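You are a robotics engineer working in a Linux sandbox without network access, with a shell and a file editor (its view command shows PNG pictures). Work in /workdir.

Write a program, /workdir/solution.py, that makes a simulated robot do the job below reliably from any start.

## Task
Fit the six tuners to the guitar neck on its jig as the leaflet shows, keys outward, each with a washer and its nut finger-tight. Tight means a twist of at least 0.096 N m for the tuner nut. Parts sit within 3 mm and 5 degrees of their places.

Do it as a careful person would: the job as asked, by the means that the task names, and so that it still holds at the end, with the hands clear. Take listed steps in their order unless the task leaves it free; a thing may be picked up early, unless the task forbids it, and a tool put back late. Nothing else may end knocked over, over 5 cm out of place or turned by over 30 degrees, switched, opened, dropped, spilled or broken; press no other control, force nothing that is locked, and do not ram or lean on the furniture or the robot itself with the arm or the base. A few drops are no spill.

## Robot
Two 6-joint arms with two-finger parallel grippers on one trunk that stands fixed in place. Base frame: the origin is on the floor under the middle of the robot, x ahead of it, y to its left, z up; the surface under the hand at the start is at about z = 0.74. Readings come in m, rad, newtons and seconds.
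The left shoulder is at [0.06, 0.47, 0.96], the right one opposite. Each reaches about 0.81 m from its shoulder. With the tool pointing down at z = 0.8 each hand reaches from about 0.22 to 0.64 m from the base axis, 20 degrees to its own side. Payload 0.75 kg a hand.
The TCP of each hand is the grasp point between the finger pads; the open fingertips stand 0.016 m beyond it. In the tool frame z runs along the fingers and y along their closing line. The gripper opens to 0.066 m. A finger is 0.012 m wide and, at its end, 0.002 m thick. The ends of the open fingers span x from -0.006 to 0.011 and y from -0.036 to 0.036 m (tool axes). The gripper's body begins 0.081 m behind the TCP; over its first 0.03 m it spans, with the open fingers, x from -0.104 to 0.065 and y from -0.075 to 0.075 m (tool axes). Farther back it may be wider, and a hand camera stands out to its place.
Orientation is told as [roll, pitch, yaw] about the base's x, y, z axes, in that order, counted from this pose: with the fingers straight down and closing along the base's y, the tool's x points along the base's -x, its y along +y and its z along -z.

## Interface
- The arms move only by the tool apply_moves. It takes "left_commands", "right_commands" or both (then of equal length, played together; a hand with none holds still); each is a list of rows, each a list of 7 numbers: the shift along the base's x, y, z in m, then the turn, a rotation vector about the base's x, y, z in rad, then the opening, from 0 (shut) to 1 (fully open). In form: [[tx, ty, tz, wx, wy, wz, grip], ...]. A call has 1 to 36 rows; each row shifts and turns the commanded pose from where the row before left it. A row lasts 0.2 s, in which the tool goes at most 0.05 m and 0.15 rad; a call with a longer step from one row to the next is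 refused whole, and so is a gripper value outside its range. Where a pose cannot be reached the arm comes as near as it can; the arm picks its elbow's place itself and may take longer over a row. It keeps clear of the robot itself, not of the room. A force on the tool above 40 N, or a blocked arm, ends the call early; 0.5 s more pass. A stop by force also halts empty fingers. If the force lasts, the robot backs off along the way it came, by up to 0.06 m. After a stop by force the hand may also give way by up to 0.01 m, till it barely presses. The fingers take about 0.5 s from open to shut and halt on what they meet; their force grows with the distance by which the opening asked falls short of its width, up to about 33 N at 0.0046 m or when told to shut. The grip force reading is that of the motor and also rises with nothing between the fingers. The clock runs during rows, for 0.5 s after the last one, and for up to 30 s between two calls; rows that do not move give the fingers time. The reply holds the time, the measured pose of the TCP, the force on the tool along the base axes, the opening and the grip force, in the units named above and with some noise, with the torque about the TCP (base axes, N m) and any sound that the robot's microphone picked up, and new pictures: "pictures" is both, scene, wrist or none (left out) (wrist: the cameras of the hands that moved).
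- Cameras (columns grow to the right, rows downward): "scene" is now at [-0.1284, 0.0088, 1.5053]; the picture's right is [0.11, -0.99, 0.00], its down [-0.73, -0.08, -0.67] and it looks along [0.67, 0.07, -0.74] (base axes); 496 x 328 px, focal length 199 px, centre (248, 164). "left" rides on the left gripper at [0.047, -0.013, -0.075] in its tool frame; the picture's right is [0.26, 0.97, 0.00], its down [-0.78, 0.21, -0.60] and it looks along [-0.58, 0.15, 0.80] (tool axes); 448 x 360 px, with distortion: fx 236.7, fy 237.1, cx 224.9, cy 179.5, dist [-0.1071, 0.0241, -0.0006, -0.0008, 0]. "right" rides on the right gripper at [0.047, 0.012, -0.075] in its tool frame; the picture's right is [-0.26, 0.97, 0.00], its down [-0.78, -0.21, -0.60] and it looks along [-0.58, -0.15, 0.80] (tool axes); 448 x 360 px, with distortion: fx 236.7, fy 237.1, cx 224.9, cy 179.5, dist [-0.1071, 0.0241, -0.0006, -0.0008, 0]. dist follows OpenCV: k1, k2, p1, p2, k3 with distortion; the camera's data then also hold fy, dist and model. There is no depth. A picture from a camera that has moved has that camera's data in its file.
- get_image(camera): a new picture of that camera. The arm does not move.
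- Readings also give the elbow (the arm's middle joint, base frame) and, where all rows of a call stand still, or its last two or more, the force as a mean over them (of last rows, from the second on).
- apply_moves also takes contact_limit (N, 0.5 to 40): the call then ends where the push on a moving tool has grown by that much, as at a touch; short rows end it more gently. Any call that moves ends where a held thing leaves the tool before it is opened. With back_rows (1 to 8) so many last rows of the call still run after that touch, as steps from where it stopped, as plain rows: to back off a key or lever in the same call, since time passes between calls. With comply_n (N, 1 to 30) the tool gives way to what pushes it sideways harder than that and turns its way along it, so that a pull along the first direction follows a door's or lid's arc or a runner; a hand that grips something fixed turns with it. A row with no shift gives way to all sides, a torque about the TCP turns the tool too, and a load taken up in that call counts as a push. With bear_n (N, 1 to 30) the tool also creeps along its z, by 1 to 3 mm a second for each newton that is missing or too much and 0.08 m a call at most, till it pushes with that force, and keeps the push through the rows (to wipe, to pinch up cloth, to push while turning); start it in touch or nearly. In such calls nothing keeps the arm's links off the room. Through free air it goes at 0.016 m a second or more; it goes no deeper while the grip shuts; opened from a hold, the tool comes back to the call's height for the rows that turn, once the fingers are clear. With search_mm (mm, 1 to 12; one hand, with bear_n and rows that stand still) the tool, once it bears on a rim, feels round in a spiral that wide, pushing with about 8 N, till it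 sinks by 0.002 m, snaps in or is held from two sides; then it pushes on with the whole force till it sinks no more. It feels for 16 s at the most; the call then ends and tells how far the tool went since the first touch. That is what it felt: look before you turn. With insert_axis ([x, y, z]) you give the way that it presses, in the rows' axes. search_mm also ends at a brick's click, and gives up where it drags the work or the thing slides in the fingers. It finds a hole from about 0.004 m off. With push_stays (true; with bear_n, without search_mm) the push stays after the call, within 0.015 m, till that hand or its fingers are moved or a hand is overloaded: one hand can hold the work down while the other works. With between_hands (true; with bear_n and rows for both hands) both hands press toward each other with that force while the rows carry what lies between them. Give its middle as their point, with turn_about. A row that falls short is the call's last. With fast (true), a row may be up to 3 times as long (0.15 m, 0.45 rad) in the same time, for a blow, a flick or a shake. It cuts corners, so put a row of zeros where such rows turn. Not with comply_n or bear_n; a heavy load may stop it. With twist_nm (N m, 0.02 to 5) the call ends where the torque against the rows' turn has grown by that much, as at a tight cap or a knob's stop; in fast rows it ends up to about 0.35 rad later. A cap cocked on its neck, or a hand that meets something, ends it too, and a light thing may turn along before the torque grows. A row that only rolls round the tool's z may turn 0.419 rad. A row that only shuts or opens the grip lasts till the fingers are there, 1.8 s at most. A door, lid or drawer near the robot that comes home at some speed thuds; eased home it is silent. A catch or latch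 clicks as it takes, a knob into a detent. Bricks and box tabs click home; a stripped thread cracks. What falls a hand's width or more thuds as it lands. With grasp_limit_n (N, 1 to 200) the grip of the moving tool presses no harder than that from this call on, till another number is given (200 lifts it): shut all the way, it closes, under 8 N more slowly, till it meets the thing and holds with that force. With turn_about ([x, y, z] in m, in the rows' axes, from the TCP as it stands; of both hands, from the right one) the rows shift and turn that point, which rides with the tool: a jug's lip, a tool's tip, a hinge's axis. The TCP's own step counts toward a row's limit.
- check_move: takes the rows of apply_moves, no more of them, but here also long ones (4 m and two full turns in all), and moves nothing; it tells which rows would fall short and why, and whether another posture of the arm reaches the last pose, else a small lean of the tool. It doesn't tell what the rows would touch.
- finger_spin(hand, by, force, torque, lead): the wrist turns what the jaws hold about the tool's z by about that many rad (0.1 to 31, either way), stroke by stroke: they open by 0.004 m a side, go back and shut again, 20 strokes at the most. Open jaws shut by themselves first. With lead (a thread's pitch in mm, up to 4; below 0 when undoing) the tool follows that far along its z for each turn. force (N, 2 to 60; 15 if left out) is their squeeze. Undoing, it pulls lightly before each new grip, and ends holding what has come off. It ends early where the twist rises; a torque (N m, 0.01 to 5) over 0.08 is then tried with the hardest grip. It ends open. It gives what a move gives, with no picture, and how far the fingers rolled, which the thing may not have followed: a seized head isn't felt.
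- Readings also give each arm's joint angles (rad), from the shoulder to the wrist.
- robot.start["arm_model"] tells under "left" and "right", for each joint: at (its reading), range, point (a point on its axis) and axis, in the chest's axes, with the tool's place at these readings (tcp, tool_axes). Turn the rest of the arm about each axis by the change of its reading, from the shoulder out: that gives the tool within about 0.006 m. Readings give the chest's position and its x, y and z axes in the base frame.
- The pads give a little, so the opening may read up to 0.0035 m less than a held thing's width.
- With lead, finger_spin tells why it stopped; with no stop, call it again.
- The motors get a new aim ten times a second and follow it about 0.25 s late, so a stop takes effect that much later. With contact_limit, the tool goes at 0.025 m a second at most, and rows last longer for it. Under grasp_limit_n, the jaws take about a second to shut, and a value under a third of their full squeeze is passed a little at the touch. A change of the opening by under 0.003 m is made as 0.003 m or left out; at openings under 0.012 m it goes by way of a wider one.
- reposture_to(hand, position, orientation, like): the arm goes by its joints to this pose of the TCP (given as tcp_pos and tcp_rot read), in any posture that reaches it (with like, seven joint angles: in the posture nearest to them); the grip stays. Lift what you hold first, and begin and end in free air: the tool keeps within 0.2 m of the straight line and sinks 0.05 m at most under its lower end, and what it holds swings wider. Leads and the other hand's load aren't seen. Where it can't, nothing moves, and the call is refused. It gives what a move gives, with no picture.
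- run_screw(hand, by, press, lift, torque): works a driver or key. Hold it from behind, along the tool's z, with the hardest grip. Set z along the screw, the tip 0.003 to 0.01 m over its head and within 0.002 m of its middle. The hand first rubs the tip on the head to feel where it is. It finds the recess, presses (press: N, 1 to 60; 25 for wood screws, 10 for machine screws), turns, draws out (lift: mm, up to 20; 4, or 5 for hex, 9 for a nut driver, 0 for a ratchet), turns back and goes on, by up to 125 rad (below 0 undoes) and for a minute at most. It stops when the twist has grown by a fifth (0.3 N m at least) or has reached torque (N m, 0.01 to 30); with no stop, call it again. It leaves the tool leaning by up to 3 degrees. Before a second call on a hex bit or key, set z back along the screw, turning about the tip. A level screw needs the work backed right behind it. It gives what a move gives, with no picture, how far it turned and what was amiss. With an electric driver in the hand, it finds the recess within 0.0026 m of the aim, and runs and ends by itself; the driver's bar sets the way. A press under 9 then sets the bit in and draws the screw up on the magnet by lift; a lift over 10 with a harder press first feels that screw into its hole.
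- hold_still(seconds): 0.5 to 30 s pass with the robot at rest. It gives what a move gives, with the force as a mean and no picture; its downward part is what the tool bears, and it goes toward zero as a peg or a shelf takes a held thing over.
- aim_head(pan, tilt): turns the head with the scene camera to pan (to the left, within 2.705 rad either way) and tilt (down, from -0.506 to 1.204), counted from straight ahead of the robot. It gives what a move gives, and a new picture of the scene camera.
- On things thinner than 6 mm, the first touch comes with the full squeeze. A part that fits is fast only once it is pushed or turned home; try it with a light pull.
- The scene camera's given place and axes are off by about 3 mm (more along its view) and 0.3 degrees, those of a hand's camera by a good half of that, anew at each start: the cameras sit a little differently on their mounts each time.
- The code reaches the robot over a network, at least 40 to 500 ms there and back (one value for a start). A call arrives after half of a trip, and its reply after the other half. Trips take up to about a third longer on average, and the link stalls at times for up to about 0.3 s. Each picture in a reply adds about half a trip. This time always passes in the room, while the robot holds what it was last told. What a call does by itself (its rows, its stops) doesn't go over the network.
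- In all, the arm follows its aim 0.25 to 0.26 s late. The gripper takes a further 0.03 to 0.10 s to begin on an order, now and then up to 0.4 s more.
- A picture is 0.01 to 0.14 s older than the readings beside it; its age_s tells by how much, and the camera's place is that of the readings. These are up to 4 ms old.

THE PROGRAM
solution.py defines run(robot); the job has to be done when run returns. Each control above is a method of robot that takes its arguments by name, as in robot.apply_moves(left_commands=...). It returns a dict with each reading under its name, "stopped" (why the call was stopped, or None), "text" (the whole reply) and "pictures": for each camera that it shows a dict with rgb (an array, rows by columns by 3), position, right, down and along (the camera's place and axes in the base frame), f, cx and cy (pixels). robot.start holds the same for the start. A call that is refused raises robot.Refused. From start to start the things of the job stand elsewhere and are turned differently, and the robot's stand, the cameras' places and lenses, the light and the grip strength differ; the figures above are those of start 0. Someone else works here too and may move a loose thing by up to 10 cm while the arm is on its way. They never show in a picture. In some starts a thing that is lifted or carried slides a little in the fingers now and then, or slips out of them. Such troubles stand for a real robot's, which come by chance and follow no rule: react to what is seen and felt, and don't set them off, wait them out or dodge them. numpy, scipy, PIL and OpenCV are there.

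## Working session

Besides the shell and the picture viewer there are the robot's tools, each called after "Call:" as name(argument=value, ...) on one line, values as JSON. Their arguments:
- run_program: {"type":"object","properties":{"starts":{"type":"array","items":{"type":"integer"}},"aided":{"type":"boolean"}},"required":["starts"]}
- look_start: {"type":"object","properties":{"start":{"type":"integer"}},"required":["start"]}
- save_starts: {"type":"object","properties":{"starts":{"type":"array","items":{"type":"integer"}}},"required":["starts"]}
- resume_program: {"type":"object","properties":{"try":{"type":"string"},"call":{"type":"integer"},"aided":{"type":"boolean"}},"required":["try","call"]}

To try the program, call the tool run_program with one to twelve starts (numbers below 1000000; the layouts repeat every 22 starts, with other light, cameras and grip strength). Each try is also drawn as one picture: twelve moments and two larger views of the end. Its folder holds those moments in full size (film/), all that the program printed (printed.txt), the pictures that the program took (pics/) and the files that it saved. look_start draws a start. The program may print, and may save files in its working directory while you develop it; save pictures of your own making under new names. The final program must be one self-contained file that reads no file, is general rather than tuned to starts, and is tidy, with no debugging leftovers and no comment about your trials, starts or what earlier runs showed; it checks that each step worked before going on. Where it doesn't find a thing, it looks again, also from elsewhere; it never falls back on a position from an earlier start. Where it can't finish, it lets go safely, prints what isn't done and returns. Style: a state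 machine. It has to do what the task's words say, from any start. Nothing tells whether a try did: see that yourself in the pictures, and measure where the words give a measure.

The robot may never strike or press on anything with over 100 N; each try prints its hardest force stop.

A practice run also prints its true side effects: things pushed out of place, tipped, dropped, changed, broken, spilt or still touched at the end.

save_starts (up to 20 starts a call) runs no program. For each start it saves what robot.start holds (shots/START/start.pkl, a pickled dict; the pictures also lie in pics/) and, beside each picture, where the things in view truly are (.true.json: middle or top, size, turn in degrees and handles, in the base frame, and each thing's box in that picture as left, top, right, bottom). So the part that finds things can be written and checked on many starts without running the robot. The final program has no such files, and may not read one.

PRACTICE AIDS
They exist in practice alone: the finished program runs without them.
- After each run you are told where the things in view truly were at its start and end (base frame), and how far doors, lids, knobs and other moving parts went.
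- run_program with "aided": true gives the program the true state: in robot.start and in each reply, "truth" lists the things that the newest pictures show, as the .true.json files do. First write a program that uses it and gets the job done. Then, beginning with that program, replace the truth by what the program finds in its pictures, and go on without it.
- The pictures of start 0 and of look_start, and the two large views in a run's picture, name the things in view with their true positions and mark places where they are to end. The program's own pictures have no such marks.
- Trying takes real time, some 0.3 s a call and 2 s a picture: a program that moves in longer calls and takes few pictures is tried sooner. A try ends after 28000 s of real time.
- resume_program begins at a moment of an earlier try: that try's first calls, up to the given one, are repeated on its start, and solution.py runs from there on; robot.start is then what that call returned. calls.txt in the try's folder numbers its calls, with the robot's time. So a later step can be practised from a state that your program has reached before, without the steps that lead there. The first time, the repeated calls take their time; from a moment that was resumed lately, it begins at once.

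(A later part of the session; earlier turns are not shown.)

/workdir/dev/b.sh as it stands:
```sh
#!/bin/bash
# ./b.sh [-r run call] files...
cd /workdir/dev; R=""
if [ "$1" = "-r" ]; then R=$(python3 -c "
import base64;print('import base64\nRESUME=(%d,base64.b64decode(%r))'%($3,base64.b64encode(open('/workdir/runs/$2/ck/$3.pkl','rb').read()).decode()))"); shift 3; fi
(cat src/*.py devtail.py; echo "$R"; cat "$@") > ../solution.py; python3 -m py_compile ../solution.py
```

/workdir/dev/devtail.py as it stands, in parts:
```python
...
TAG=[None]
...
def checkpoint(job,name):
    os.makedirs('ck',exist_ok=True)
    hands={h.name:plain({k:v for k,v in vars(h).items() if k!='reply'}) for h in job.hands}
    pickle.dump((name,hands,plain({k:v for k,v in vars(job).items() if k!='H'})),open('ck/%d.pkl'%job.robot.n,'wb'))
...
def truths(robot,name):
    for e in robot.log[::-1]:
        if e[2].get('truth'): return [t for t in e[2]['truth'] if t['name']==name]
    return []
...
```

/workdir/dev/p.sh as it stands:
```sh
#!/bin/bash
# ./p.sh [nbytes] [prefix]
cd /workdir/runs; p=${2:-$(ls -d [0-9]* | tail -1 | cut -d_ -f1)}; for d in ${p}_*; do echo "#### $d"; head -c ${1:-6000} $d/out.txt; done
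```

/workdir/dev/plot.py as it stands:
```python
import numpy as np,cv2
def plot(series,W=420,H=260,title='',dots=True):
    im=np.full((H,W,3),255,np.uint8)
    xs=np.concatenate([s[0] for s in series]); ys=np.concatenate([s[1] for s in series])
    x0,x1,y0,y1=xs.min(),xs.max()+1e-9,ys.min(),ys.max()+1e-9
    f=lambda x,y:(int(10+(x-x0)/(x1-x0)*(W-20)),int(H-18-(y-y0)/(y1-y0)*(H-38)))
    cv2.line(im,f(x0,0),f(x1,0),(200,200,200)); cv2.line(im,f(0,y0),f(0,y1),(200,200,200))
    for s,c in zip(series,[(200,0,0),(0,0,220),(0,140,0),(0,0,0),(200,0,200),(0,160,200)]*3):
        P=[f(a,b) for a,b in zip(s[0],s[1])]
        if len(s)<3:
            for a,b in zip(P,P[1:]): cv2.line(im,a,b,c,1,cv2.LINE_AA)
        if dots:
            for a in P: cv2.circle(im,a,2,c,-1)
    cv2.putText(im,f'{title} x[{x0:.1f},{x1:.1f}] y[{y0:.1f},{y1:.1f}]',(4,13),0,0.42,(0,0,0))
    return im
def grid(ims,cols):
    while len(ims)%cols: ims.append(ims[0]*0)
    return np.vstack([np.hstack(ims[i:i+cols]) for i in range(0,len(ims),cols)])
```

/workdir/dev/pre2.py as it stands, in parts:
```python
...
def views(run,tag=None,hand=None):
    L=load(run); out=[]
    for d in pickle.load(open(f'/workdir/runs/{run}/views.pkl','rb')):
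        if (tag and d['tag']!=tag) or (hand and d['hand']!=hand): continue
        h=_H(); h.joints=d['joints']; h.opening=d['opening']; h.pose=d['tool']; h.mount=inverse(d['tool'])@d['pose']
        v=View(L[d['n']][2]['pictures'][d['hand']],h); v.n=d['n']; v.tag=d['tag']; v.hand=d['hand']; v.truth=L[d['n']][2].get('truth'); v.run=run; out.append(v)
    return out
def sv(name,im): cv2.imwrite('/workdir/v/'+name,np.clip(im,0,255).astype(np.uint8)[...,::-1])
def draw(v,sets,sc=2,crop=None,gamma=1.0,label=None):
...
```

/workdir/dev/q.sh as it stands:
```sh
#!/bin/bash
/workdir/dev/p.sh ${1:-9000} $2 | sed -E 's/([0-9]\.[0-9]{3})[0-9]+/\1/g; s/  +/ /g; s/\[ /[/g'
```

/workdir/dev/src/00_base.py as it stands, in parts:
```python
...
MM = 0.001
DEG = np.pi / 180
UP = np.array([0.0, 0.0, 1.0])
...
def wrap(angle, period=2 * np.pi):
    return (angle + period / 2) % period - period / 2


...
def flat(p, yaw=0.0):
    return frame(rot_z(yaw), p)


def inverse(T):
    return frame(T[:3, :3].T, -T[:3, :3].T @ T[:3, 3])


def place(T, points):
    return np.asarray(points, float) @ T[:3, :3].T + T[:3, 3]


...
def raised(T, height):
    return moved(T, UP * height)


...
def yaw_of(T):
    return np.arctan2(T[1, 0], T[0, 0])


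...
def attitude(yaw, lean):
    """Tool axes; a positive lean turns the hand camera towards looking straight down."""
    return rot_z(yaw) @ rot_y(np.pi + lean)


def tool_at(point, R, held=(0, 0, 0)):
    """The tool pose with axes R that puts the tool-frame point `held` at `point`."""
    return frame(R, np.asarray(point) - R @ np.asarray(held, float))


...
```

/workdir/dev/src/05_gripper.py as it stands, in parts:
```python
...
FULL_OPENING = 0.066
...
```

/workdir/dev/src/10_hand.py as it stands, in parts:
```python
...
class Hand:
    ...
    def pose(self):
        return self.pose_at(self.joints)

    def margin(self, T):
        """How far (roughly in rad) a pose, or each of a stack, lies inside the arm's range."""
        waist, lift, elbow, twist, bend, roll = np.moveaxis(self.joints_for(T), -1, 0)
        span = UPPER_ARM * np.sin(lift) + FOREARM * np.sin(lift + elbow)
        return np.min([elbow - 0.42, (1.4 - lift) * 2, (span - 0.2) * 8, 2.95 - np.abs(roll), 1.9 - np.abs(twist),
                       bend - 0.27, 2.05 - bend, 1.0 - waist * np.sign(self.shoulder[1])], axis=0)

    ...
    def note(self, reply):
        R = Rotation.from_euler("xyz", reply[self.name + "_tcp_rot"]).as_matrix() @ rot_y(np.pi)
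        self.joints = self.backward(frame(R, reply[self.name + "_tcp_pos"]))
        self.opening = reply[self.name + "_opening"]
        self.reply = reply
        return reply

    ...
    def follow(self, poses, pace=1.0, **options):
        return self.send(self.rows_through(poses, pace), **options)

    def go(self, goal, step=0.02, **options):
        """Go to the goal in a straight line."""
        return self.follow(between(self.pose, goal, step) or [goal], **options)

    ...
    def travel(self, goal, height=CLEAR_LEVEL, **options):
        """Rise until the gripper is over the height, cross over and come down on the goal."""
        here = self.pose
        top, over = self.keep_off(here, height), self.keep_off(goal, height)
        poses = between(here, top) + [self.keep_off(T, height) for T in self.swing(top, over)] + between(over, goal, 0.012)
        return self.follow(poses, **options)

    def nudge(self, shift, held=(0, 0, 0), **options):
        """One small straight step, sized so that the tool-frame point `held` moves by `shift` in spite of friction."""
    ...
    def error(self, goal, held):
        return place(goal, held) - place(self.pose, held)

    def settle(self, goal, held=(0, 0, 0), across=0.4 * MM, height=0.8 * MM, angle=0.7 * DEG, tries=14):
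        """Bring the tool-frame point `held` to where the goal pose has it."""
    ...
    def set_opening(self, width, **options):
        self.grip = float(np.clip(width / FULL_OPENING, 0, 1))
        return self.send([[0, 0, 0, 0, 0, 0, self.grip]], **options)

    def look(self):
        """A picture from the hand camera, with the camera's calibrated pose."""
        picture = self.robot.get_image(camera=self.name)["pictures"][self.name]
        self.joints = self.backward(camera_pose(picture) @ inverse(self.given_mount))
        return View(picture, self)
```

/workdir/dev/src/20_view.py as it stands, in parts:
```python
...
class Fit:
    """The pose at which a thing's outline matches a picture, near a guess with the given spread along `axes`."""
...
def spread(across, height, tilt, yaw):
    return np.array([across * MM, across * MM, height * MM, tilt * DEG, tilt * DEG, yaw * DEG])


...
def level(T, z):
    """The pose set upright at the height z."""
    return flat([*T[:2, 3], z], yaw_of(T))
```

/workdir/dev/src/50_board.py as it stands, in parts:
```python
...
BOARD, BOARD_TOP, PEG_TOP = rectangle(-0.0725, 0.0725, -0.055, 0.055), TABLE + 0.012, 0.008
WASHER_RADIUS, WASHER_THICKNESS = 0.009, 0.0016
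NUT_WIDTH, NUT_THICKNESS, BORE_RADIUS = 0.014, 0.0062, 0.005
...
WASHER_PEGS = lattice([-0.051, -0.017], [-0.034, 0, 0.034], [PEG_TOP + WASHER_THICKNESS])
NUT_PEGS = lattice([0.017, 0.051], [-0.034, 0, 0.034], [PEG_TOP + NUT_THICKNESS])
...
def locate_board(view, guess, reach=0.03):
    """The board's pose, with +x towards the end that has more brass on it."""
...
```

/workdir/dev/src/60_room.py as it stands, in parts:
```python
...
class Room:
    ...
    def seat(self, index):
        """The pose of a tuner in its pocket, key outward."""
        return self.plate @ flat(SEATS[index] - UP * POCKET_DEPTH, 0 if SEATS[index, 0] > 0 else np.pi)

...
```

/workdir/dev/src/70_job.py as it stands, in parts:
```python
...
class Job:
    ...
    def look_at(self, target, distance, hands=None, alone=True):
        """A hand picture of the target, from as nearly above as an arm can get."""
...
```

```bash
cd /workdir/dev; cat pre2.py; cat c4.py; tail -5 ../runs/024_start7/calls.txt; head -3 ../runs/024_start7/calls.txt; ls ../runs/024_start7 ../runs/024_start7/ck
```

```text
import glob,pickle,sys
for _f in sorted(glob.glob('/workdir/dev/src/*.py')): exec(open(_f).read())
from plot import plot,grid
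np.set_printoptions(suppress=True,linewidth=200,precision=2)
def load(run): return pickle.load(open(f'/workdir/runs/{run}/log.pkl','rb'))
class _H: pass
def views(run,tag=None,hand=None):
    L=load(run); out=[]
    for d in pickle.load(open(f'/workdir/runs/{run}/views.pkl','rb')):
        if (tag and d['tag']!=tag) or (hand and d['hand']!=hand): continue
        h=_H(); h.joints=d['joints']; h.opening=d['opening']; h.pose=d['tool']; h.mount=inverse(d['tool'])@d['pose']
        v=View(L[d['n']][2]['pictures'][d['hand']],h); v.n=d['n']; v.tag=d['tag']; v.hand=d['hand']; v.truth=L[d['n']][2].get('truth'); v.run=run; out.append(v)
    return out
def sv(name,im): cv2.imwrite('/workdir/v/'+name,np.clip(im,0,255).astype(np.uint8)[...,::-1])
def draw(v,sets,sc=2,crop=None,gamma=1.0,label=None):
    im=cv2.resize((255*(v.rgb/255)**gamma).astype(np.uint8),None,fx=sc,fy=sc,interpolation=cv2.INTER_CUBIC)
    for P,c in zip(sets,[(0,255,0),(0,255,255),(255,0,255),(255,255,0),(60,120,255)]*9):
        if len(P):
            for q in v.project(P): cv2.circle(im,tuple(np.clip(np.round((q+.5)*sc-.5),-9999,9999).astype(int)),1,c,-1)
    if crop is not None:
        c,r=crop; u=np.round((v.project(np.array(c))+.5)*sc).astype(int); r=int(r*sc); im=cv2.copyMakeBorder(im,2*r,2*r,2*r,2*r,0); u=np.clip(u,-r,[448*sc+r,360*sc+r]); im=im[u[1]+r:u[1]+3*r,u[0]+r:u[0]+3*r]
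    im=np.ascontiguousarray(im[::-1,::-1]); cv2.putText(im,str(label if label is not None else getattr(v,'n','')),(3,14),0,0.5,(255,255,0)); return im
from geo import *
V=views('011_start7','tray')
PEG=np.array([[x,y] for x in(-51,-17,17,51) for y in(-34,0,34)])*MM
hexa=lambda af: np.array([[np.sin(a),-np.cos(a)] for a in np.arange(6)*np.pi/3])*af/np.sqrt(3)
def model(p):
    p={k:v*MM for k,v in p.items()}
    return [(lambda v:v.grey,25,neg(polyn(rectangle(-p['bx'],p['bx2'],-p['by'],p['by']),p['bz'],14)),toward),
      (lambda v:v.grey,25,joined([circle([*c,0.0216],p['wr'],24) for c in PEG[:6]]),away),
      (lambda v:v.blue,25,joined([polyn(hexa(p['af'])+c,p['nz'],3,0.25) for c in PEG[6:]]),away),
      (lambda v:v.red,15,joined([circle([*c,p['nz']],p['nr'],12) for c in PEG[6:]]),toward),
      (lambda v:v.red,25,neg(joined([circle([*c,p['pz']],p['pr'],12) for c in PEG[:6]])),toward)]
P0=dict(bx=68,bx2=68,by=51,bz=12,wr=9,af=14,nz=26,nr=5,pz=23,pr=4.5)
Ts=[]
for v in V:
    best=None
    for dz in(-8,-4,0):
        T=flat([0.445,-0.258,0.74+dz*MM],-97*DEG)
        g=np.stack(np.meshgrid(np.arange(-64,65),np.arange(-47,48),indexing='ij'),-1)*MM; tp=np.zeros(g.shape[:2])
        for c in PEG[:6]: tp[norm(g-c,2)<0.009]=-1
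        for c in PEG[6:]: tp[norm(g-c,2)<0.008]=-1
        tp-=tp.mean(); pl=v.plan(v.blue,raised(T,0.022),(0.085,0.068),MM); s,sc=best_match(pl-np.nanmean(pl),tp)
        if best is None or sc>best[0]: best=(sc,T@flat([*s*MM,0]))
    Ts.append(best[1])
P,Ts,pts=fitedges(V,model,P0,{},Ts,radii=(8,6,4,3,2,1.5))
pickle.dump(Ts,open('/tmp/tray.pkl','wb'))
sv('t.png',grid([draw(v,[q],2,(T[:3,3]+UP*0.015,110)) for v,T,q in list(zip(V,Ts,pts))[0:6:2]],3))
386 493.7 s apply_moves
387 493.9 s get_image
388 495.1 s apply_moves
389 496.9 s apply_moves
390 497.0 s get_image
1 5.1 s apply_moves
2 7.8 s apply_moves
3 9.1 s aim_head
../runs/024_start7:
calls.txt
ck
film
film.png
log.pkl
out.txt
pics
printed.txt
solution.py
views.pkl

../runs/024_start7/ck:
299.pkl
301.pkl
309.pkl
319.pkl
324.pkl
390.pkl
```

View /workdir/start0/pics/000_scene.png

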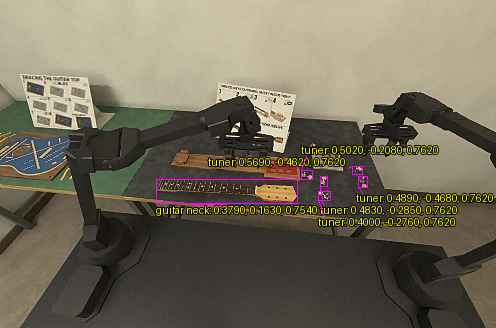

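```bash
cd /workdir/dev; cat > w1.py <<'EOF'
def tr(robot,name):
    return [(t['centre'],t.get('tilt'),t.get('foot_top_z'),t.get('turn')) for t in truths(robot,name)]
def fetch(job,peg,thick,width,G,az,lean,seat,tag):
    room,hand=job.room,job.right
    part=room.board@flat(peg)
    best=max(az,key=lambda a:hand.margin(part@tool_at(-UP*thick/2,attitude(a*DEG,lean*DEG),G))-0.3*abs(wrap(a*DEG+yaw_of(part))))
    grip=tool_at(-UP*thick/2,attitude(best*DEG,lean*DEG),G)
    hand.grip=(width+0.01)/FULL_OPENING
    TAG[0]=tag+'_over'
    hand.travel(raised(part@grip,0.02)); v=hand.look()
    f=Fit(v,board_outline,room.board,spread(3,2,0.3,1)); print('board',f.share,f.count,(f.pose[:3,3]-room.board[:3,3])*1e3)
    part=f.pose@flat(peg)
    hand.go(raised(part@grip,0.003),0.008); print(hand.settle(part@grip,G,across=0.3*MM,height=0.5*MM))
    TAG[0]=tag+'_at'; hand.look()
    hand.set_opening(0,grasp_limit_n=15); print('op',hand.opening)
    hand.look()
    held=inverse(hand.pose)@part
    TAG[0]=tag+'_up'
    hand.go(raised(hand.pose,0.02),0.005); hand.look()
    yaw=yaw_of(part)
    goal=flat(room.seat(seat)[:3,3],yaw)
    for h in (0.06,0.05,0.04):
        T=raised(goal,h)@inverse(held)
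        (hand.travel if h==0.06 else hand.go)(T); print(h,hand.settle(T,held[:3,3],across=0.3*MM)); TAG[0]=tag+'_post'; hand.look()
    return goal,held
@dev
def run(job,name):
    room,hand,robot=job.room,job.right,job.robot
    TAG[0]='head'; job.look_at(room.neck[:3,3],0.15,[hand])
    print(truths(robot,'washer')[:1],truths(robot,'tuner')[:1],set(t['name'] for t in robot.last['truth']))
    TAG[0]='board'; v=job.look_at(room.board[:3,3],0.18,[hand]); f=locate_board(v,room.board); print(f.share,f.pose[:3,3]-room.board[:3,3]); room.board=level(f.pose,BOARD_TOP)
    goal,held=fetch(job,WASHER_PEGS[0],WASHER_THICKNESS,0.018,np.array([0.0025,0,0.013]),range(0,360,10),0,5,'washer')
    for h in (37,35,33,31.5,30):
        print(h,hand.settle(raised(goal,h*MM)@inverse(held),held[:3,3],across=0.3*MM,height=0.5*MM,angle=9,tries=4),hand.opening); TAG[0]='washer_down'; hand.look()
    hand.set_opening(0.026); hand.look(); hand.go(raised(hand.pose,0.03),0.01); TAG[0]='washer_done'; hand.look()
    print(tr(robot,'washer'))
    goal,held=fetch(job,NUT_PEGS[0],NUT_THICKNESS,0.014,np.array([0,0,0.0132]),(0,60,120,180,240,300),0,5,'nut') if 0 else fetch(job,NUT_PEGS[0],NUT_THICKNESS,0.014,np.array([0,0,0.0132]),(30,90,150,210,270,330),0,5,'nut')
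    job.goal,job.held=goal,held
    checkpoint(job,'choose_washer'); print('ck',robot.n)
EOF
sed -i 's/for h in (0.06,0.05,0.04):/for h in (0.06,0.05,0.043):/' w1.py
./b.sh -r 024_start7 390 w1.py
```

```text
(no output)
```

Call:
resume_program(try="024_start7", call=390, aided=true)

```text
start 7: the program ran to its end; ended at 603 s after 112 calls; force stops 0; side effects: nk nut1 is still touched; picture: runs/025_start7/film.png
truly, at the start (base frame, m): guitar neck middle [0.248, 0.327, 0.754], turned -87.0 degrees; tuner middle [0.549, -0.098, 0.762], turned -51.0 degrees; fibre washer middle [0.427, -0.203, 0.761], turned -97.0 degrees; tuner middle [0.401, -0.385, 0.762], turned 83.0 degrees; fibre washer middle [0.461, -0.207, 0.761], turned -97.0 degrees; tuner middle [0.337, -0.317, 0.762], turned -59.0 degrees; fibre washer middle [0.495, -0.211, 0.761], turned -97.0 degrees; tuner middle [0.335, -0.176, 0.762], turned 41.0 degrees; fibre washer middle [0.423, -0.237, 0.761], turned -97.0 degrees; tuner middle [0.64, -0.169, 0.762], turned 9.0 degrees; fibre washer middle [0.457, -0.241, 0.761], turned -97.0 degrees; tuner middle [0.282, -0.406, 0.762], turned -30.0 degrees; tuner nut middle [0.419, -0.271, 0.763], turned -97.0 degrees; tuner nut middle [0.453, -0.275, 0.763], turned -97.0 degrees; tuner nut middle [0.487, -0.278, 0.763], turned -97.0 degrees; tuner nut middle [0.415, -0.304, 0.763], turned -97.0 degrees
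truly, at the end (base frame, m): guitar neck middle [0.394, 0.197, 0.778], turned -90.0 degrees; tuner middle [0.354, -0.034, 0.774], turned -90.0 degrees; fibre washer middle [0.368, -0.072, 0.779], turned -98.0 degrees; fibre washer middle [0.46, -0.207, 0.761], turned -96.0 degrees; fibre washer middle [0.494, -0.211, 0.761], turned -96.0 degrees; tuner middle [0.354, 0.004, 0.774], turned -90.0 degrees; tuner middle [0.354, -0.072, 0.774], turned -90.0 degrees; tuner middle [0.433, -0.072, 0.774], turned 90.0 degrees; tuner nut middle [0.369, -0.073, 0.792], turned -97.0 degrees; peg board middle [0.454, -0.258, 0.752], turned -96.0 degrees; tuner leaflet middle [0.7, 0.165, 0.873], turned -85.0 degrees; tail block middle [0.358, 0.895, 0.76], turned 0.0 degrees; neck block middle [0.458, 0.89, 0.76], turned 0.0 degrees
```

```bash
cd /workdir/dev; ./q.sh; cat > w1v.py <<'EOF'
from pre2 import *
V=views('025_start7')
print([(v.n,v.tag) for v in V])
ims=[draw(v,[],1.5,None,0.8,label='%d %s'%(v.n,v.tag)) for v in V[:2]]
sv('t.png',grid(ims,2))
ims=[draw(v,[],2.5,(place(v.tool,[0,0,0.018]),55),0.8,label='%d %s'%(v.n,v.tag)) for v in V[2:]]
sv('t2.png',grid(ims,5))
EOF
python3 w1v.py
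```

```text
#### 025_start7
[] [{'name': 'tuner', 'centre': [0.354, -0.034, 0.774], 'size': [0.022, 0.049, 0.043], 'yaw': -90.0, 'tilt': 0, 'foot_top_z': [0.752, 0.795]}] {'tail block', 'tuner leaflet', 'fibre washer', 'guitar neck', 'tuner', 'neck block', 'peg board'}
1.0 [-0. -0. -0.]
board 0.954 63 [-1.14 0.27 0.74]
True
op 0.016
0.06 True
0.05 True
0.043 True
37 True 0.016
35 False 0.016
33 False 0.016
31.5 False 0.016
30 False 0.016
[]
board 0.75 39 [-1.58 0.43 0.61]
True
op 0.013
0.06 False
0.05 True
0.043 True
ck 502
[(3, 'head'), (5, 'board'), (7, 'washer_over'), (14, 'washer_at'), (16, 'washer_at'), (18, 'washer_up'), (24, 'washer_post'), (32, 'washer_post'), (35, 'washer_post'), (39, 'washer_down'), (44, 'washer_down'), (49, 'washer_down'), (54, 'washer_down'), (59, 'washer_down'), (61, 'washer_down'), (63, 'washer_done'), (65, 'nut_over'), (75, 'nut_at'), (77, 'nut_at'), (79, 'nut_up'), (95, 'nut_post'), (106, 'nut_post'), (112, 'nut_post')]Traceback (most recent call last):
  File "/workdir/dev/w1v.py", line 6, in <module>
    ims=[draw(v,[],2.5,(place(v.tool,[0,0,0.018]),55),0.8,label='%d %s'%(v.n,v.tag)) for v in V[2:]]
         ~~~~^^^^^^^^^^^^^^^^^^^^^^^^^^^^^^^^^^^^^^^^^^^^^^^^^^^^^^^^^^^^^^^^^^^^^^^
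  File "/workdir/dev/pre2.py", line 21, in draw
    c,r=crop; u=np.round((v.project(np.array(c))+.5)*sc).astype(int); r=int(r*sc); im=cv2.copyMakeBorder(im,2*r,2*r,2*r,2*r,0); u=np.clip(u,-r,[448*sc+r,360*sc+r]); im=im[u[1]+r:u[1]+3*r,u[0]+r:u[0]+3*r]
                                                                                                                                                                        ~~^^^^^^^^^^^^^^^^^^^^^^^^^^^^^^^^^
TypeError: slice indices must be integers or None or have an __index__ method
```

View /workdir/v/t.png

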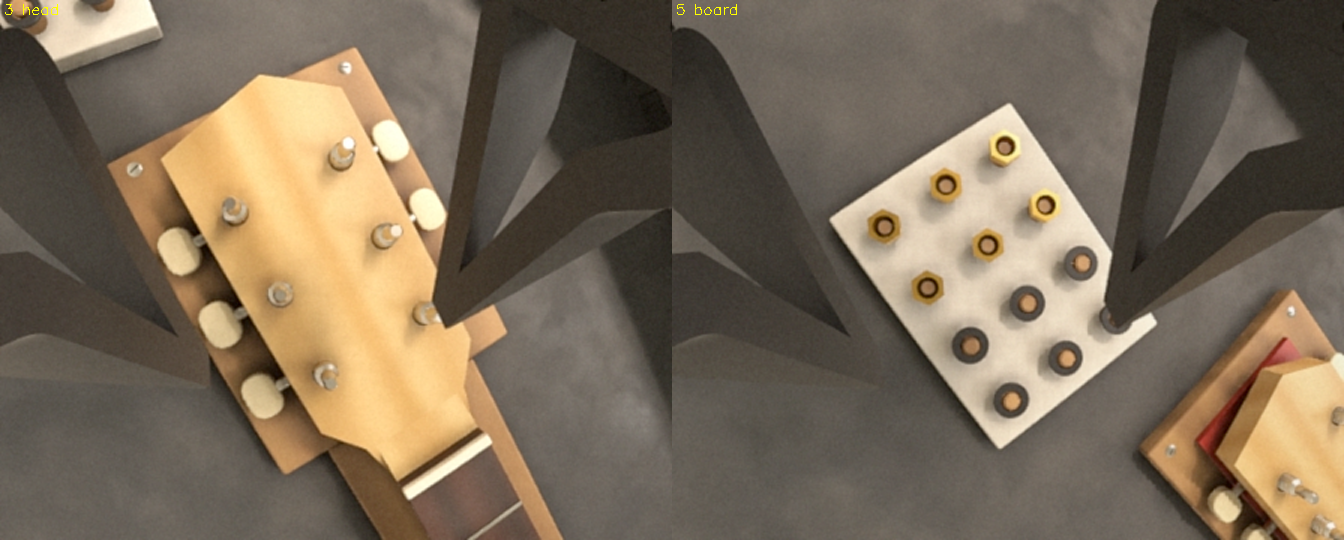

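View /workdir/v/t2.png

```text
The path /workdir/v/t2.png does not exist. Please provide a valid path.
```

```bash
cd /workdir/dev; sed -i 's/u=np.clip(u,-r,\[448\*sc+r,360\*sc+r\])/u=np.clip(u,-r,[448*sc+r,360*sc+r]).astype(int)/' pre2.py; python3 w1v.py >/dev/null
```

```text
(no output)
```

View /workdir/v/t2.png

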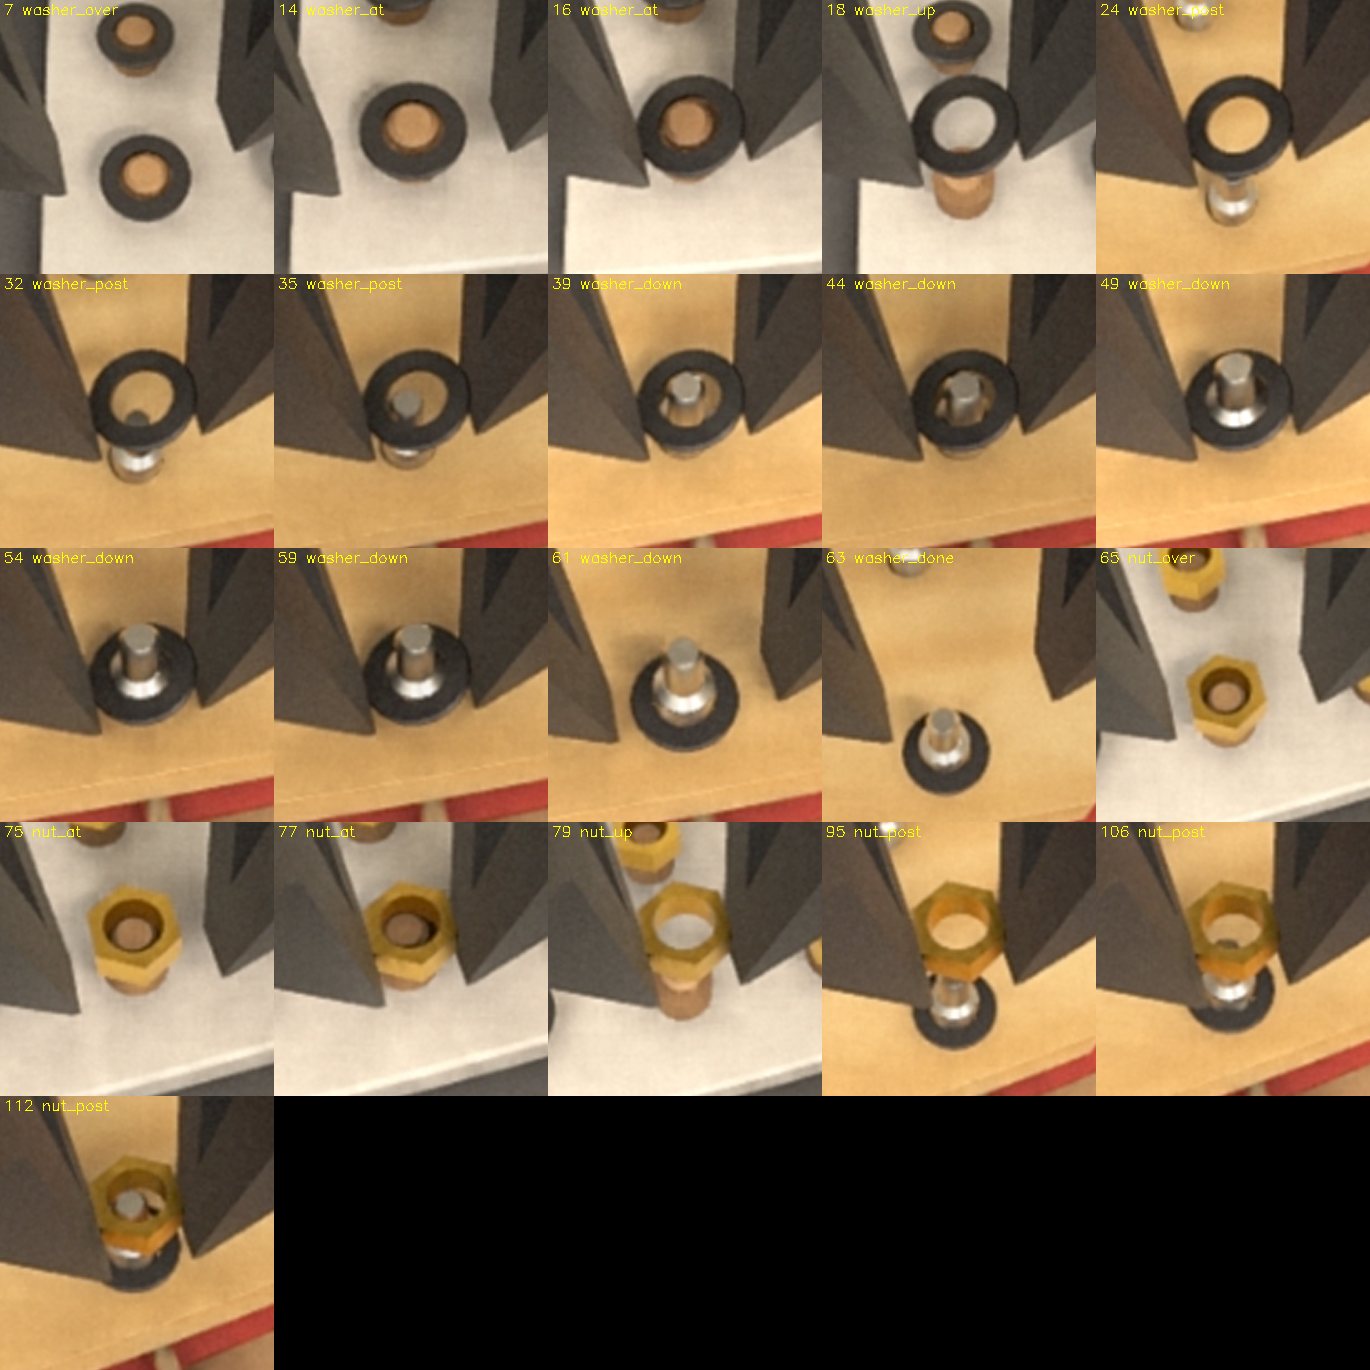

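```bash
cd /workdir/dev; cat > w2.py <<'EOF'
def tr(robot,name):
    return [(t['centre'],t.get('tilt'),t.get('foot_top_z'),t.get('yaw')) for t in truths(robot,name) if t['centre'][2]>0.77]
@dev
def run(job,name):
    room,hand,robot=job.room,job.right,job.robot
    goal,held=job.goal,job.held
    def st(l):
        T=hand.pose@held
        v=hand.look()
        print(l,(T[:3,3]-goal[:3,3])*1e3,'roll %.3f'%hand.joints[5],'op',hand.opening,hand.reply['right_ft_force'],hand.reply['right_moment'],tr(robot,'tuner nut'))
    TAG[0]='down'
    for k in range(8):
        e=hand.error(goal@inverse(held),held[:3,3]); hand.nudge(np.r_[0.7*e[:2],-1.2*MM],held[:3,3]); st(k)
    TAG[0]='spin'
    for k in range(8):
        r=hand.note(robot.finger_spin(hand='right',by=np.pi,force=15,torque=0.12,lead=1.0)); print(r['text'][:600] if k in(0,) else r['text'].split('time:')[0][:400]); st(k)
EOF
./b.sh -r 025_start7 502 w2.py
```

```text
(no output)
```

Call:
resume_program(try="025_start7", call=502, aided=true)

```text
start 7: the program ran to its end; ended at 957 s after 32 calls; force stops 0; side effects: nk neck is still touched; picture: runs/026_start7/film.png
truly, at the start (base frame, m): guitar neck middle [0.248, 0.327, 0.754], turned -87.0 degrees; tuner middle [0.549, -0.098, 0.762], turned -51.0 degrees; fibre washer middle [0.427, -0.203, 0.761], turned -97.0 degrees; tuner middle [0.401, -0.385, 0.762], turned 83.0 degrees; fibre washer middle [0.461, -0.207, 0.761], turned -97.0 degrees; tuner middle [0.337, -0.317, 0.762], turned -59.0 degrees; fibre washer middle [0.495, -0.211, 0.761], turned -97.0 degrees; tuner middle [0.335, -0.176, 0.762], turned 41.0 degrees; fibre washer middle [0.423, -0.237, 0.761], turned -97.0 degrees; tuner middle [0.64, -0.169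, 0.762], turned 9.0 degrees; fibre washer middle [0.457, -0.241, 0.761], turned -97.0 degrees; tuner middle [0.282, -0.406, 0.762], turned -30.0 degrees; tuner nut middle [0.419, -0.271, 0.763], turned -97.0 degrees; tuner nut middle [0.453, -0.275, 0.763], turned -97.0 degrees; tuner nut middle [0.487, -0.278, 0.763], turned -97.0 degrees; tuner nut middle [0.415, -0.304, 0.763], turned -97.0 degrees
truly, at the end (base frame, m): guitar neck middle [0.393, 0.196, 0.778], turned -90.0 degrees; tuner middle [0.354, -0.034, 0.774], turned -90.0 degrees; fibre washer middle [0.368, -0.072, 0.779], turned -100.0 degrees; tuner middle [0.433, -0.034, 0.774], turned 90.0 degrees; fibre washer middle [0.46, -0.207, 0.761], turned -96.0 degrees; tuner middle [0.433, 0.004, 0.774], turned 90.0 degrees; fibre washer middle [0.494, -0.211, 0.761], turned -96.0 degrees; tuner middle [0.354, 0.004, 0.774], turned -90.0 degrees; fibre washer middle [0.423, -0.237, 0.761], turned -96.0 degrees; tuner middle [0.354, -0.072, 0.774], turned -90.0 degrees; fibre washer middle [0.456, -0.241, 0.761], turned -96.0 degrees; tuner middle [0.433, -0.072, 0.774], turned 90.0 degrees; fibre washer middle [0.49, -0.245, 0.761], turned -96.0 degrees; tuner nut middle [0.368, -0.072, 0.788], turned 171.0 degrees; tuner nut middle [0.452, -0.275, 0.763], turned -96.0 degrees; tuner nut middle [0.486, -0.279, 0.763], turned -96.0 degrees
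```

```bash
cd /workdir/dev; ./q.sh; cat > mv.py <<'EOF'
from pre2 import *
import sys
V=views(sys.argv[1]); tags=sys.argv[2].split(',') if len(sys.argv)>2 and sys.argv[2] else None
V=[v for v in V if not tags or v.tag in tags]
if len(sys.argv)>3: V=V[eval('slice(%s)'%sys.argv[3])]
ims=[draw(v,[],2,(place(v.tool,[0,0,0.018]),48),0.8,label='%d %s'%(v.n,v.tag)) for v in V[:40]]
sv('t.png',grid(ims,8))
EOF
python3 mv.py 026_start7
```

```text
#### 026_start7
0 [-0.04 -0.08 41.72] roll 0.978 op 0.013 [5.4, 6.3, -0.4] [-0.12, 0.01, -0.06] [([0.369, -0.073, 0.791], 1, [0.788, 0.795], -97.0)]
1 [-0.95 0.54 40.41] roll 0.977 op 0.013 [6.8, 8.4, -1.0] [-0.08, 0.01, -0.03] [([0.368, -0.073, 0.79], 1, [0.787, 0.793], -97.0)]
2 [-0.76 0.69 40.1 ] roll 0.973 op 0.013 [1.4, 4.1, 0.8] [-0.11, 0.01, -0.08] [([0.369, -0.073, 0.79], 1, [0.786, 0.793], -97.0)]
3 [-0.37 0.74 39. ] roll 0.970 op 0.013 [1.9, 4.7, 2.6] [-0.13, 0.03, -0.07] [([0.369, -0.072, 0.789], 0, [0.785, 0.792], -97.0)]
4 [-0.37 0.84 38.8 ] roll 0.970 op 0.013 [3.9, 8.0, 5.3] [-0.15, 0.08, -0.01] [([0.369, -0.072, 0.789], 0, [0.785, 0.792], -97.0)]
5 [-0.28 0.97 38.49] roll 0.968 op 0.013 [2.9, 6.6, 7.5] [-0.22, 0.07, -0.03] [([0.369, -0.072, 0.789], 0, [0.785, 0.792], -97.0)]
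6 [-0.49 1.09 37.98] roll 0.966 op 0.013 [3.9, 6.6, 5.8] [-0.18, 0.05, -0.06] [([0.369, -0.072, 0.789], 0, [0.785, 0.792], -97.0)]
7 [-0.2 1.04 37.08] roll 0.966 op 0.013 [3.9, 7.9, 6.1] [-0.15, 0.05, -0.04] [([0.369, -0.072, 0.789], 0, [0.785, 0.792], -97.0)]
 [519] finger_spin stopped: the twist at the wrist rose to the torque asked for
time: 626.4
left_tcp_pos: [0.292, 0.532, 0.959]
left_tcp_rot: [0.101, 0.047, -0.074]
left_ft_force: [0.0, 0.6, 0.2]
left_mean force: [0.24, -0.32, -0.12]
left_moment: [0.0, -0.02, 0.05]
left_opening: 0.062
left_grasp_force: 0.3
left_joint angles: [-0.171, -0.316, 0.0, 2.246, -0.117, 1.236, -0.208]
left_elbow: [0.024, 0.464, 1.264]
right_tcp_pos: [0.366, -0.073, 0.803]
right_tcp_rot: [-0.004, 0.038, -1.129]
right_ft_force: [-1.9, -2.5, 0.6]
right_mean force: [-2.17, -2.86, 0.1]
right_moment: [0.08, 0.01, -0.15]
right_opening: 0.022
right_grasp_force: 0.0
right_joint angles: [0.899, 0.69
0 [-0.12 -0.68 39.52] roll 2.006 op 0.022 [-1.9, -2.5, 0.6] [0.08, 0.01, -0.15] [([0.368, -0.072, 0.789], 0, [0.785, 0.792], -132.0)]
 [521] finger_spin stopped: the twist at the wrist rose to the torque asked for

1 [0.32 -0.51 31.83] roll 3.044 op 0.066 [-3.0, -3.3, 0.1] [0.13, -0.01, -0.01] [([0.368, -0.072, 0.789], 0, [0.785, 0.792], -135.0)]
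 [523] finger_spin stopped: the force on the tool changed by as much as was asked; the commanded pose is now the measured one

2 [1.96 -2.53 32.73] roll 3.044 op 0.066 [-2.2, -3.0, 1.2] [0.01, -0.27, 0.2] [([0.368, -0.072, 0.789], 0, [0.785, 0.792], -135.0)]
 [525] finger_spin stopped: the twist at the wrist rose to the torque asked for

3 [-1.38 -3.3 34.18] roll 3.045 op 0.065 [-0.1, -0.8, -0.9] [0.02, 0.05, 0.41] [([0.368, -0.072, 0.789], 0, [0.785, 0.792], -135.0)]
 [527] finger_spin stopped: the twist at the wrist rose to the torque asked for

4 [0.28 -1.34 34.82] roll 3.045 op 0.066 [0.5, 0.7, 0.0] [-0.02, 0.1, 0.42] [([0.368, -0.072, 0.789], 0, [0.785, 0.792], -135.0)]
 [529] finger_spin stopped: the twist at the wrist rose to the torque asked for

5 [-1.43 1.9 34.51] roll 3.043 op 0.045 [2.1, 4.6, -0.3] [0.07, -0.04, 0.35] [([0.368, -0.072, 0.788], 0, [0.785, 0.792], 174.0)]
 [531] finger_spin stopped: the twist at the wrist rose to the torque asked for

6 [0.97 0.12 35.55] roll 2.909 op 0.025 [-3.1, -4.1, 0.3] [0.15, -0.01, 0.06] [([0.368, -0.072, 0.788], 0, [0.785, 0.792], 171.0)]
 [533] finger_spin stopped: the twist at the wrist rose to the torque asked for

7 [1.5 0.6 33.83] roll 3.044 op 0.025 [0.0, 0.8, 0.6] [0.09, -0.17, 0.34] [([0.368, -0.072, 0.788], 0, [0.785, 0.792], 171.0)]
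```

View /workdir/v/t.png

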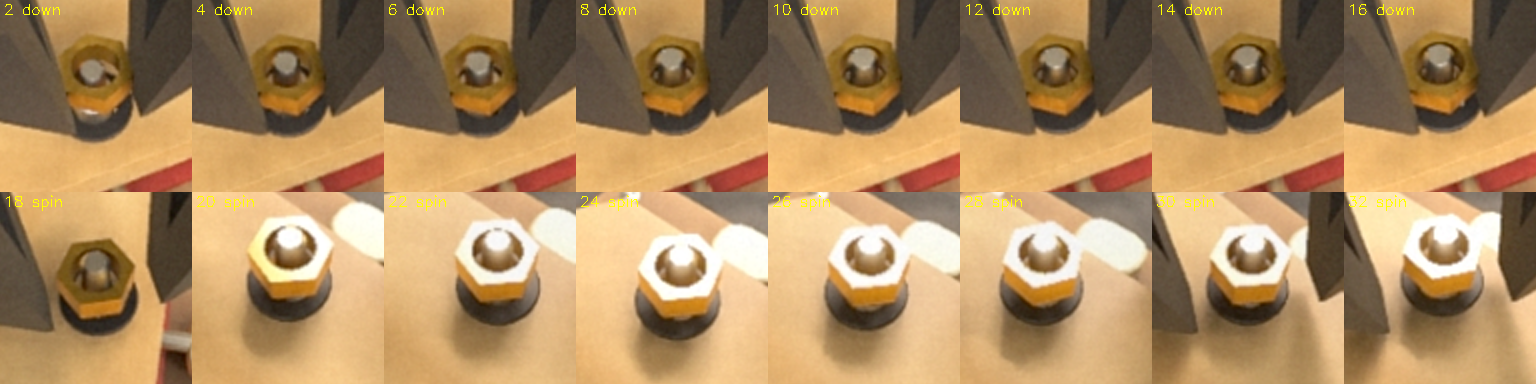

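```bash
cd /workdir/dev; cat > w3.py <<'EOF'
def tr(robot,name):
    return [(t['centre'],t.get('tilt'),t.get('foot_top_z'),t.get('yaw')) for t in truths(robot,name) if t['centre'][2]>0.77]
@dev
def run(job,name):
    room,hand,robot=job.room,job.right,job.robot
    goal,held=job.goal,job.held
    P=held[:3,3]
    def st(l):
        T=hand.pose@held
        v=hand.look()
        print(l,(T[:3,3]-goal[:3,3])*1e3,'yaw %.1f'%(yaw_of(T)/DEG),'roll %.3f'%hand.joints[5],'op',hand.opening,hand.reply['right_ft_force'],hand.reply['right_moment'],tr(robot,'tuner nut'))
    def at(yaw,h): return flat(goal[:3,3]+UP*h*MM,yaw*DEG)@inverse(held)
    def arc(a,b,h0,h1):
        n=int(abs(b-a)/7.5); return [at(a+(b-a)*k/n,h0+(h1-h0)*k/n) for k in range(1,n+1)]
    y0=yaw_of(goal)/DEG+200
    TAG[0]='down'
    hand.follow(arc(y0-200,y0,43,44)); hand.settle(at(y0,42),P,angle=9); st('back')
    for k in range(4):
        e=hand.error(at(y0,42),P); hand.nudge(np.r_[0.7*e[:2],-1.2*MM],P); st(k)
    TAG[0]='spin'
    h=38.8
    for rep in range(5):
        for k in range(5):
            hand.follow(arc(y0-60*k,y0-60*k-60,h,h-1/6)); h-=1/6; st('s%d.%d'%(rep,k))
        hand.set_opening(0.024); hand.follow(arc(y0-300,y0,h+1,h+1)); hand.settle(at(y0,h+0.3),P,angle=9); st('open'); hand.set_opening(0)
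    hand.set_opening(0.024); hand.go(raised(hand.pose,0.03)); hand.look()
EOF
./b.sh -r 025_start7 502 w3.py
```

```text
(no output)
```

Call:
resume_program(try="025_start7", call=502, aided=true)

```text
start 7: the program ran to its end; ended at 774 s after 121 calls; force stops 0; side effects: none; picture: runs/027_start7/film.png
truly, at the start (base frame, m): guitar neck middle [0.248, 0.327, 0.754], turned -87.0 degrees; tuner middle [0.549, -0.098, 0.762], turned -51.0 degrees; fibre washer middle [0.427, -0.203, 0.761], turned -97.0 degrees; tuner middle [0.401, -0.385, 0.762], turned 83.0 degrees; fibre washer middle [0.461, -0.207, 0.761], turned -97.0 degrees; tuner middle [0.337, -0.317, 0.762], turned -59.0 degrees; fibre washer middle [0.495, -0.211, 0.761], turned -97.0 degrees; tuner middle [0.335, -0.176, 0.762], turned 41.0 degrees; fibre washer middle [0.423, -0.237, 0.761], turned -97.0 degrees; tuner middle [0.64, -0.169, 0.762], turned 9.0 degrees; fibre washer middle [0.457, -0.241, 0.761], turned -97.0 degrees; tuner middle [0.282, -0.406, 0.762], turned -30.0 degrees; tuner nut middle [0.419, -0.271, 0.763], turned -97.0 degrees; tuner nut middle [0.453, -0.275, 0.763], turned -97.0 degrees; tuner nut middle [0.487, -0.278, 0.763], turned -97.0 degrees; tuner nut middle [0.415, -0.304, 0.763], turned -97.0 degrees
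truly, at the end (base frame, m): guitar neck middle [0.394, 0.196, 0.778], turned -90.0 degrees; tuner middle [0.353, -0.034, 0.774], turned -90.0 degrees; fibre washer middle [0.368, -0.072, 0.779], turned -99.0 degrees; tuner middle [0.433, -0.034, 0.774], turned 90.0 degrees; tuner middle [0.433, 0.004, 0.774], turned 90.0 degrees; tuner middle [0.354, 0.004, 0.774], turned -90.0 degrees; tuner middle [0.353, -0.072, 0.774], turned -91.0 degrees; tuner middle [0.432, -0.072, 0.774], turned 90.0 degrees; tuner nut middle [0.368, -0.072, 0.785], turned 44.0 degrees; peg board middle [0.454, -0.258, 0.752], turned -96.0 degrees; tuner leaflet middle [0.7, 0.165, 0.873], turned -85.0 degrees; tail block middle [0.358, 0.895, 0.76], turned 0.0 degrees; neck block middle [0.458, 0.89, 0.76], turned 0.0 degrees
```

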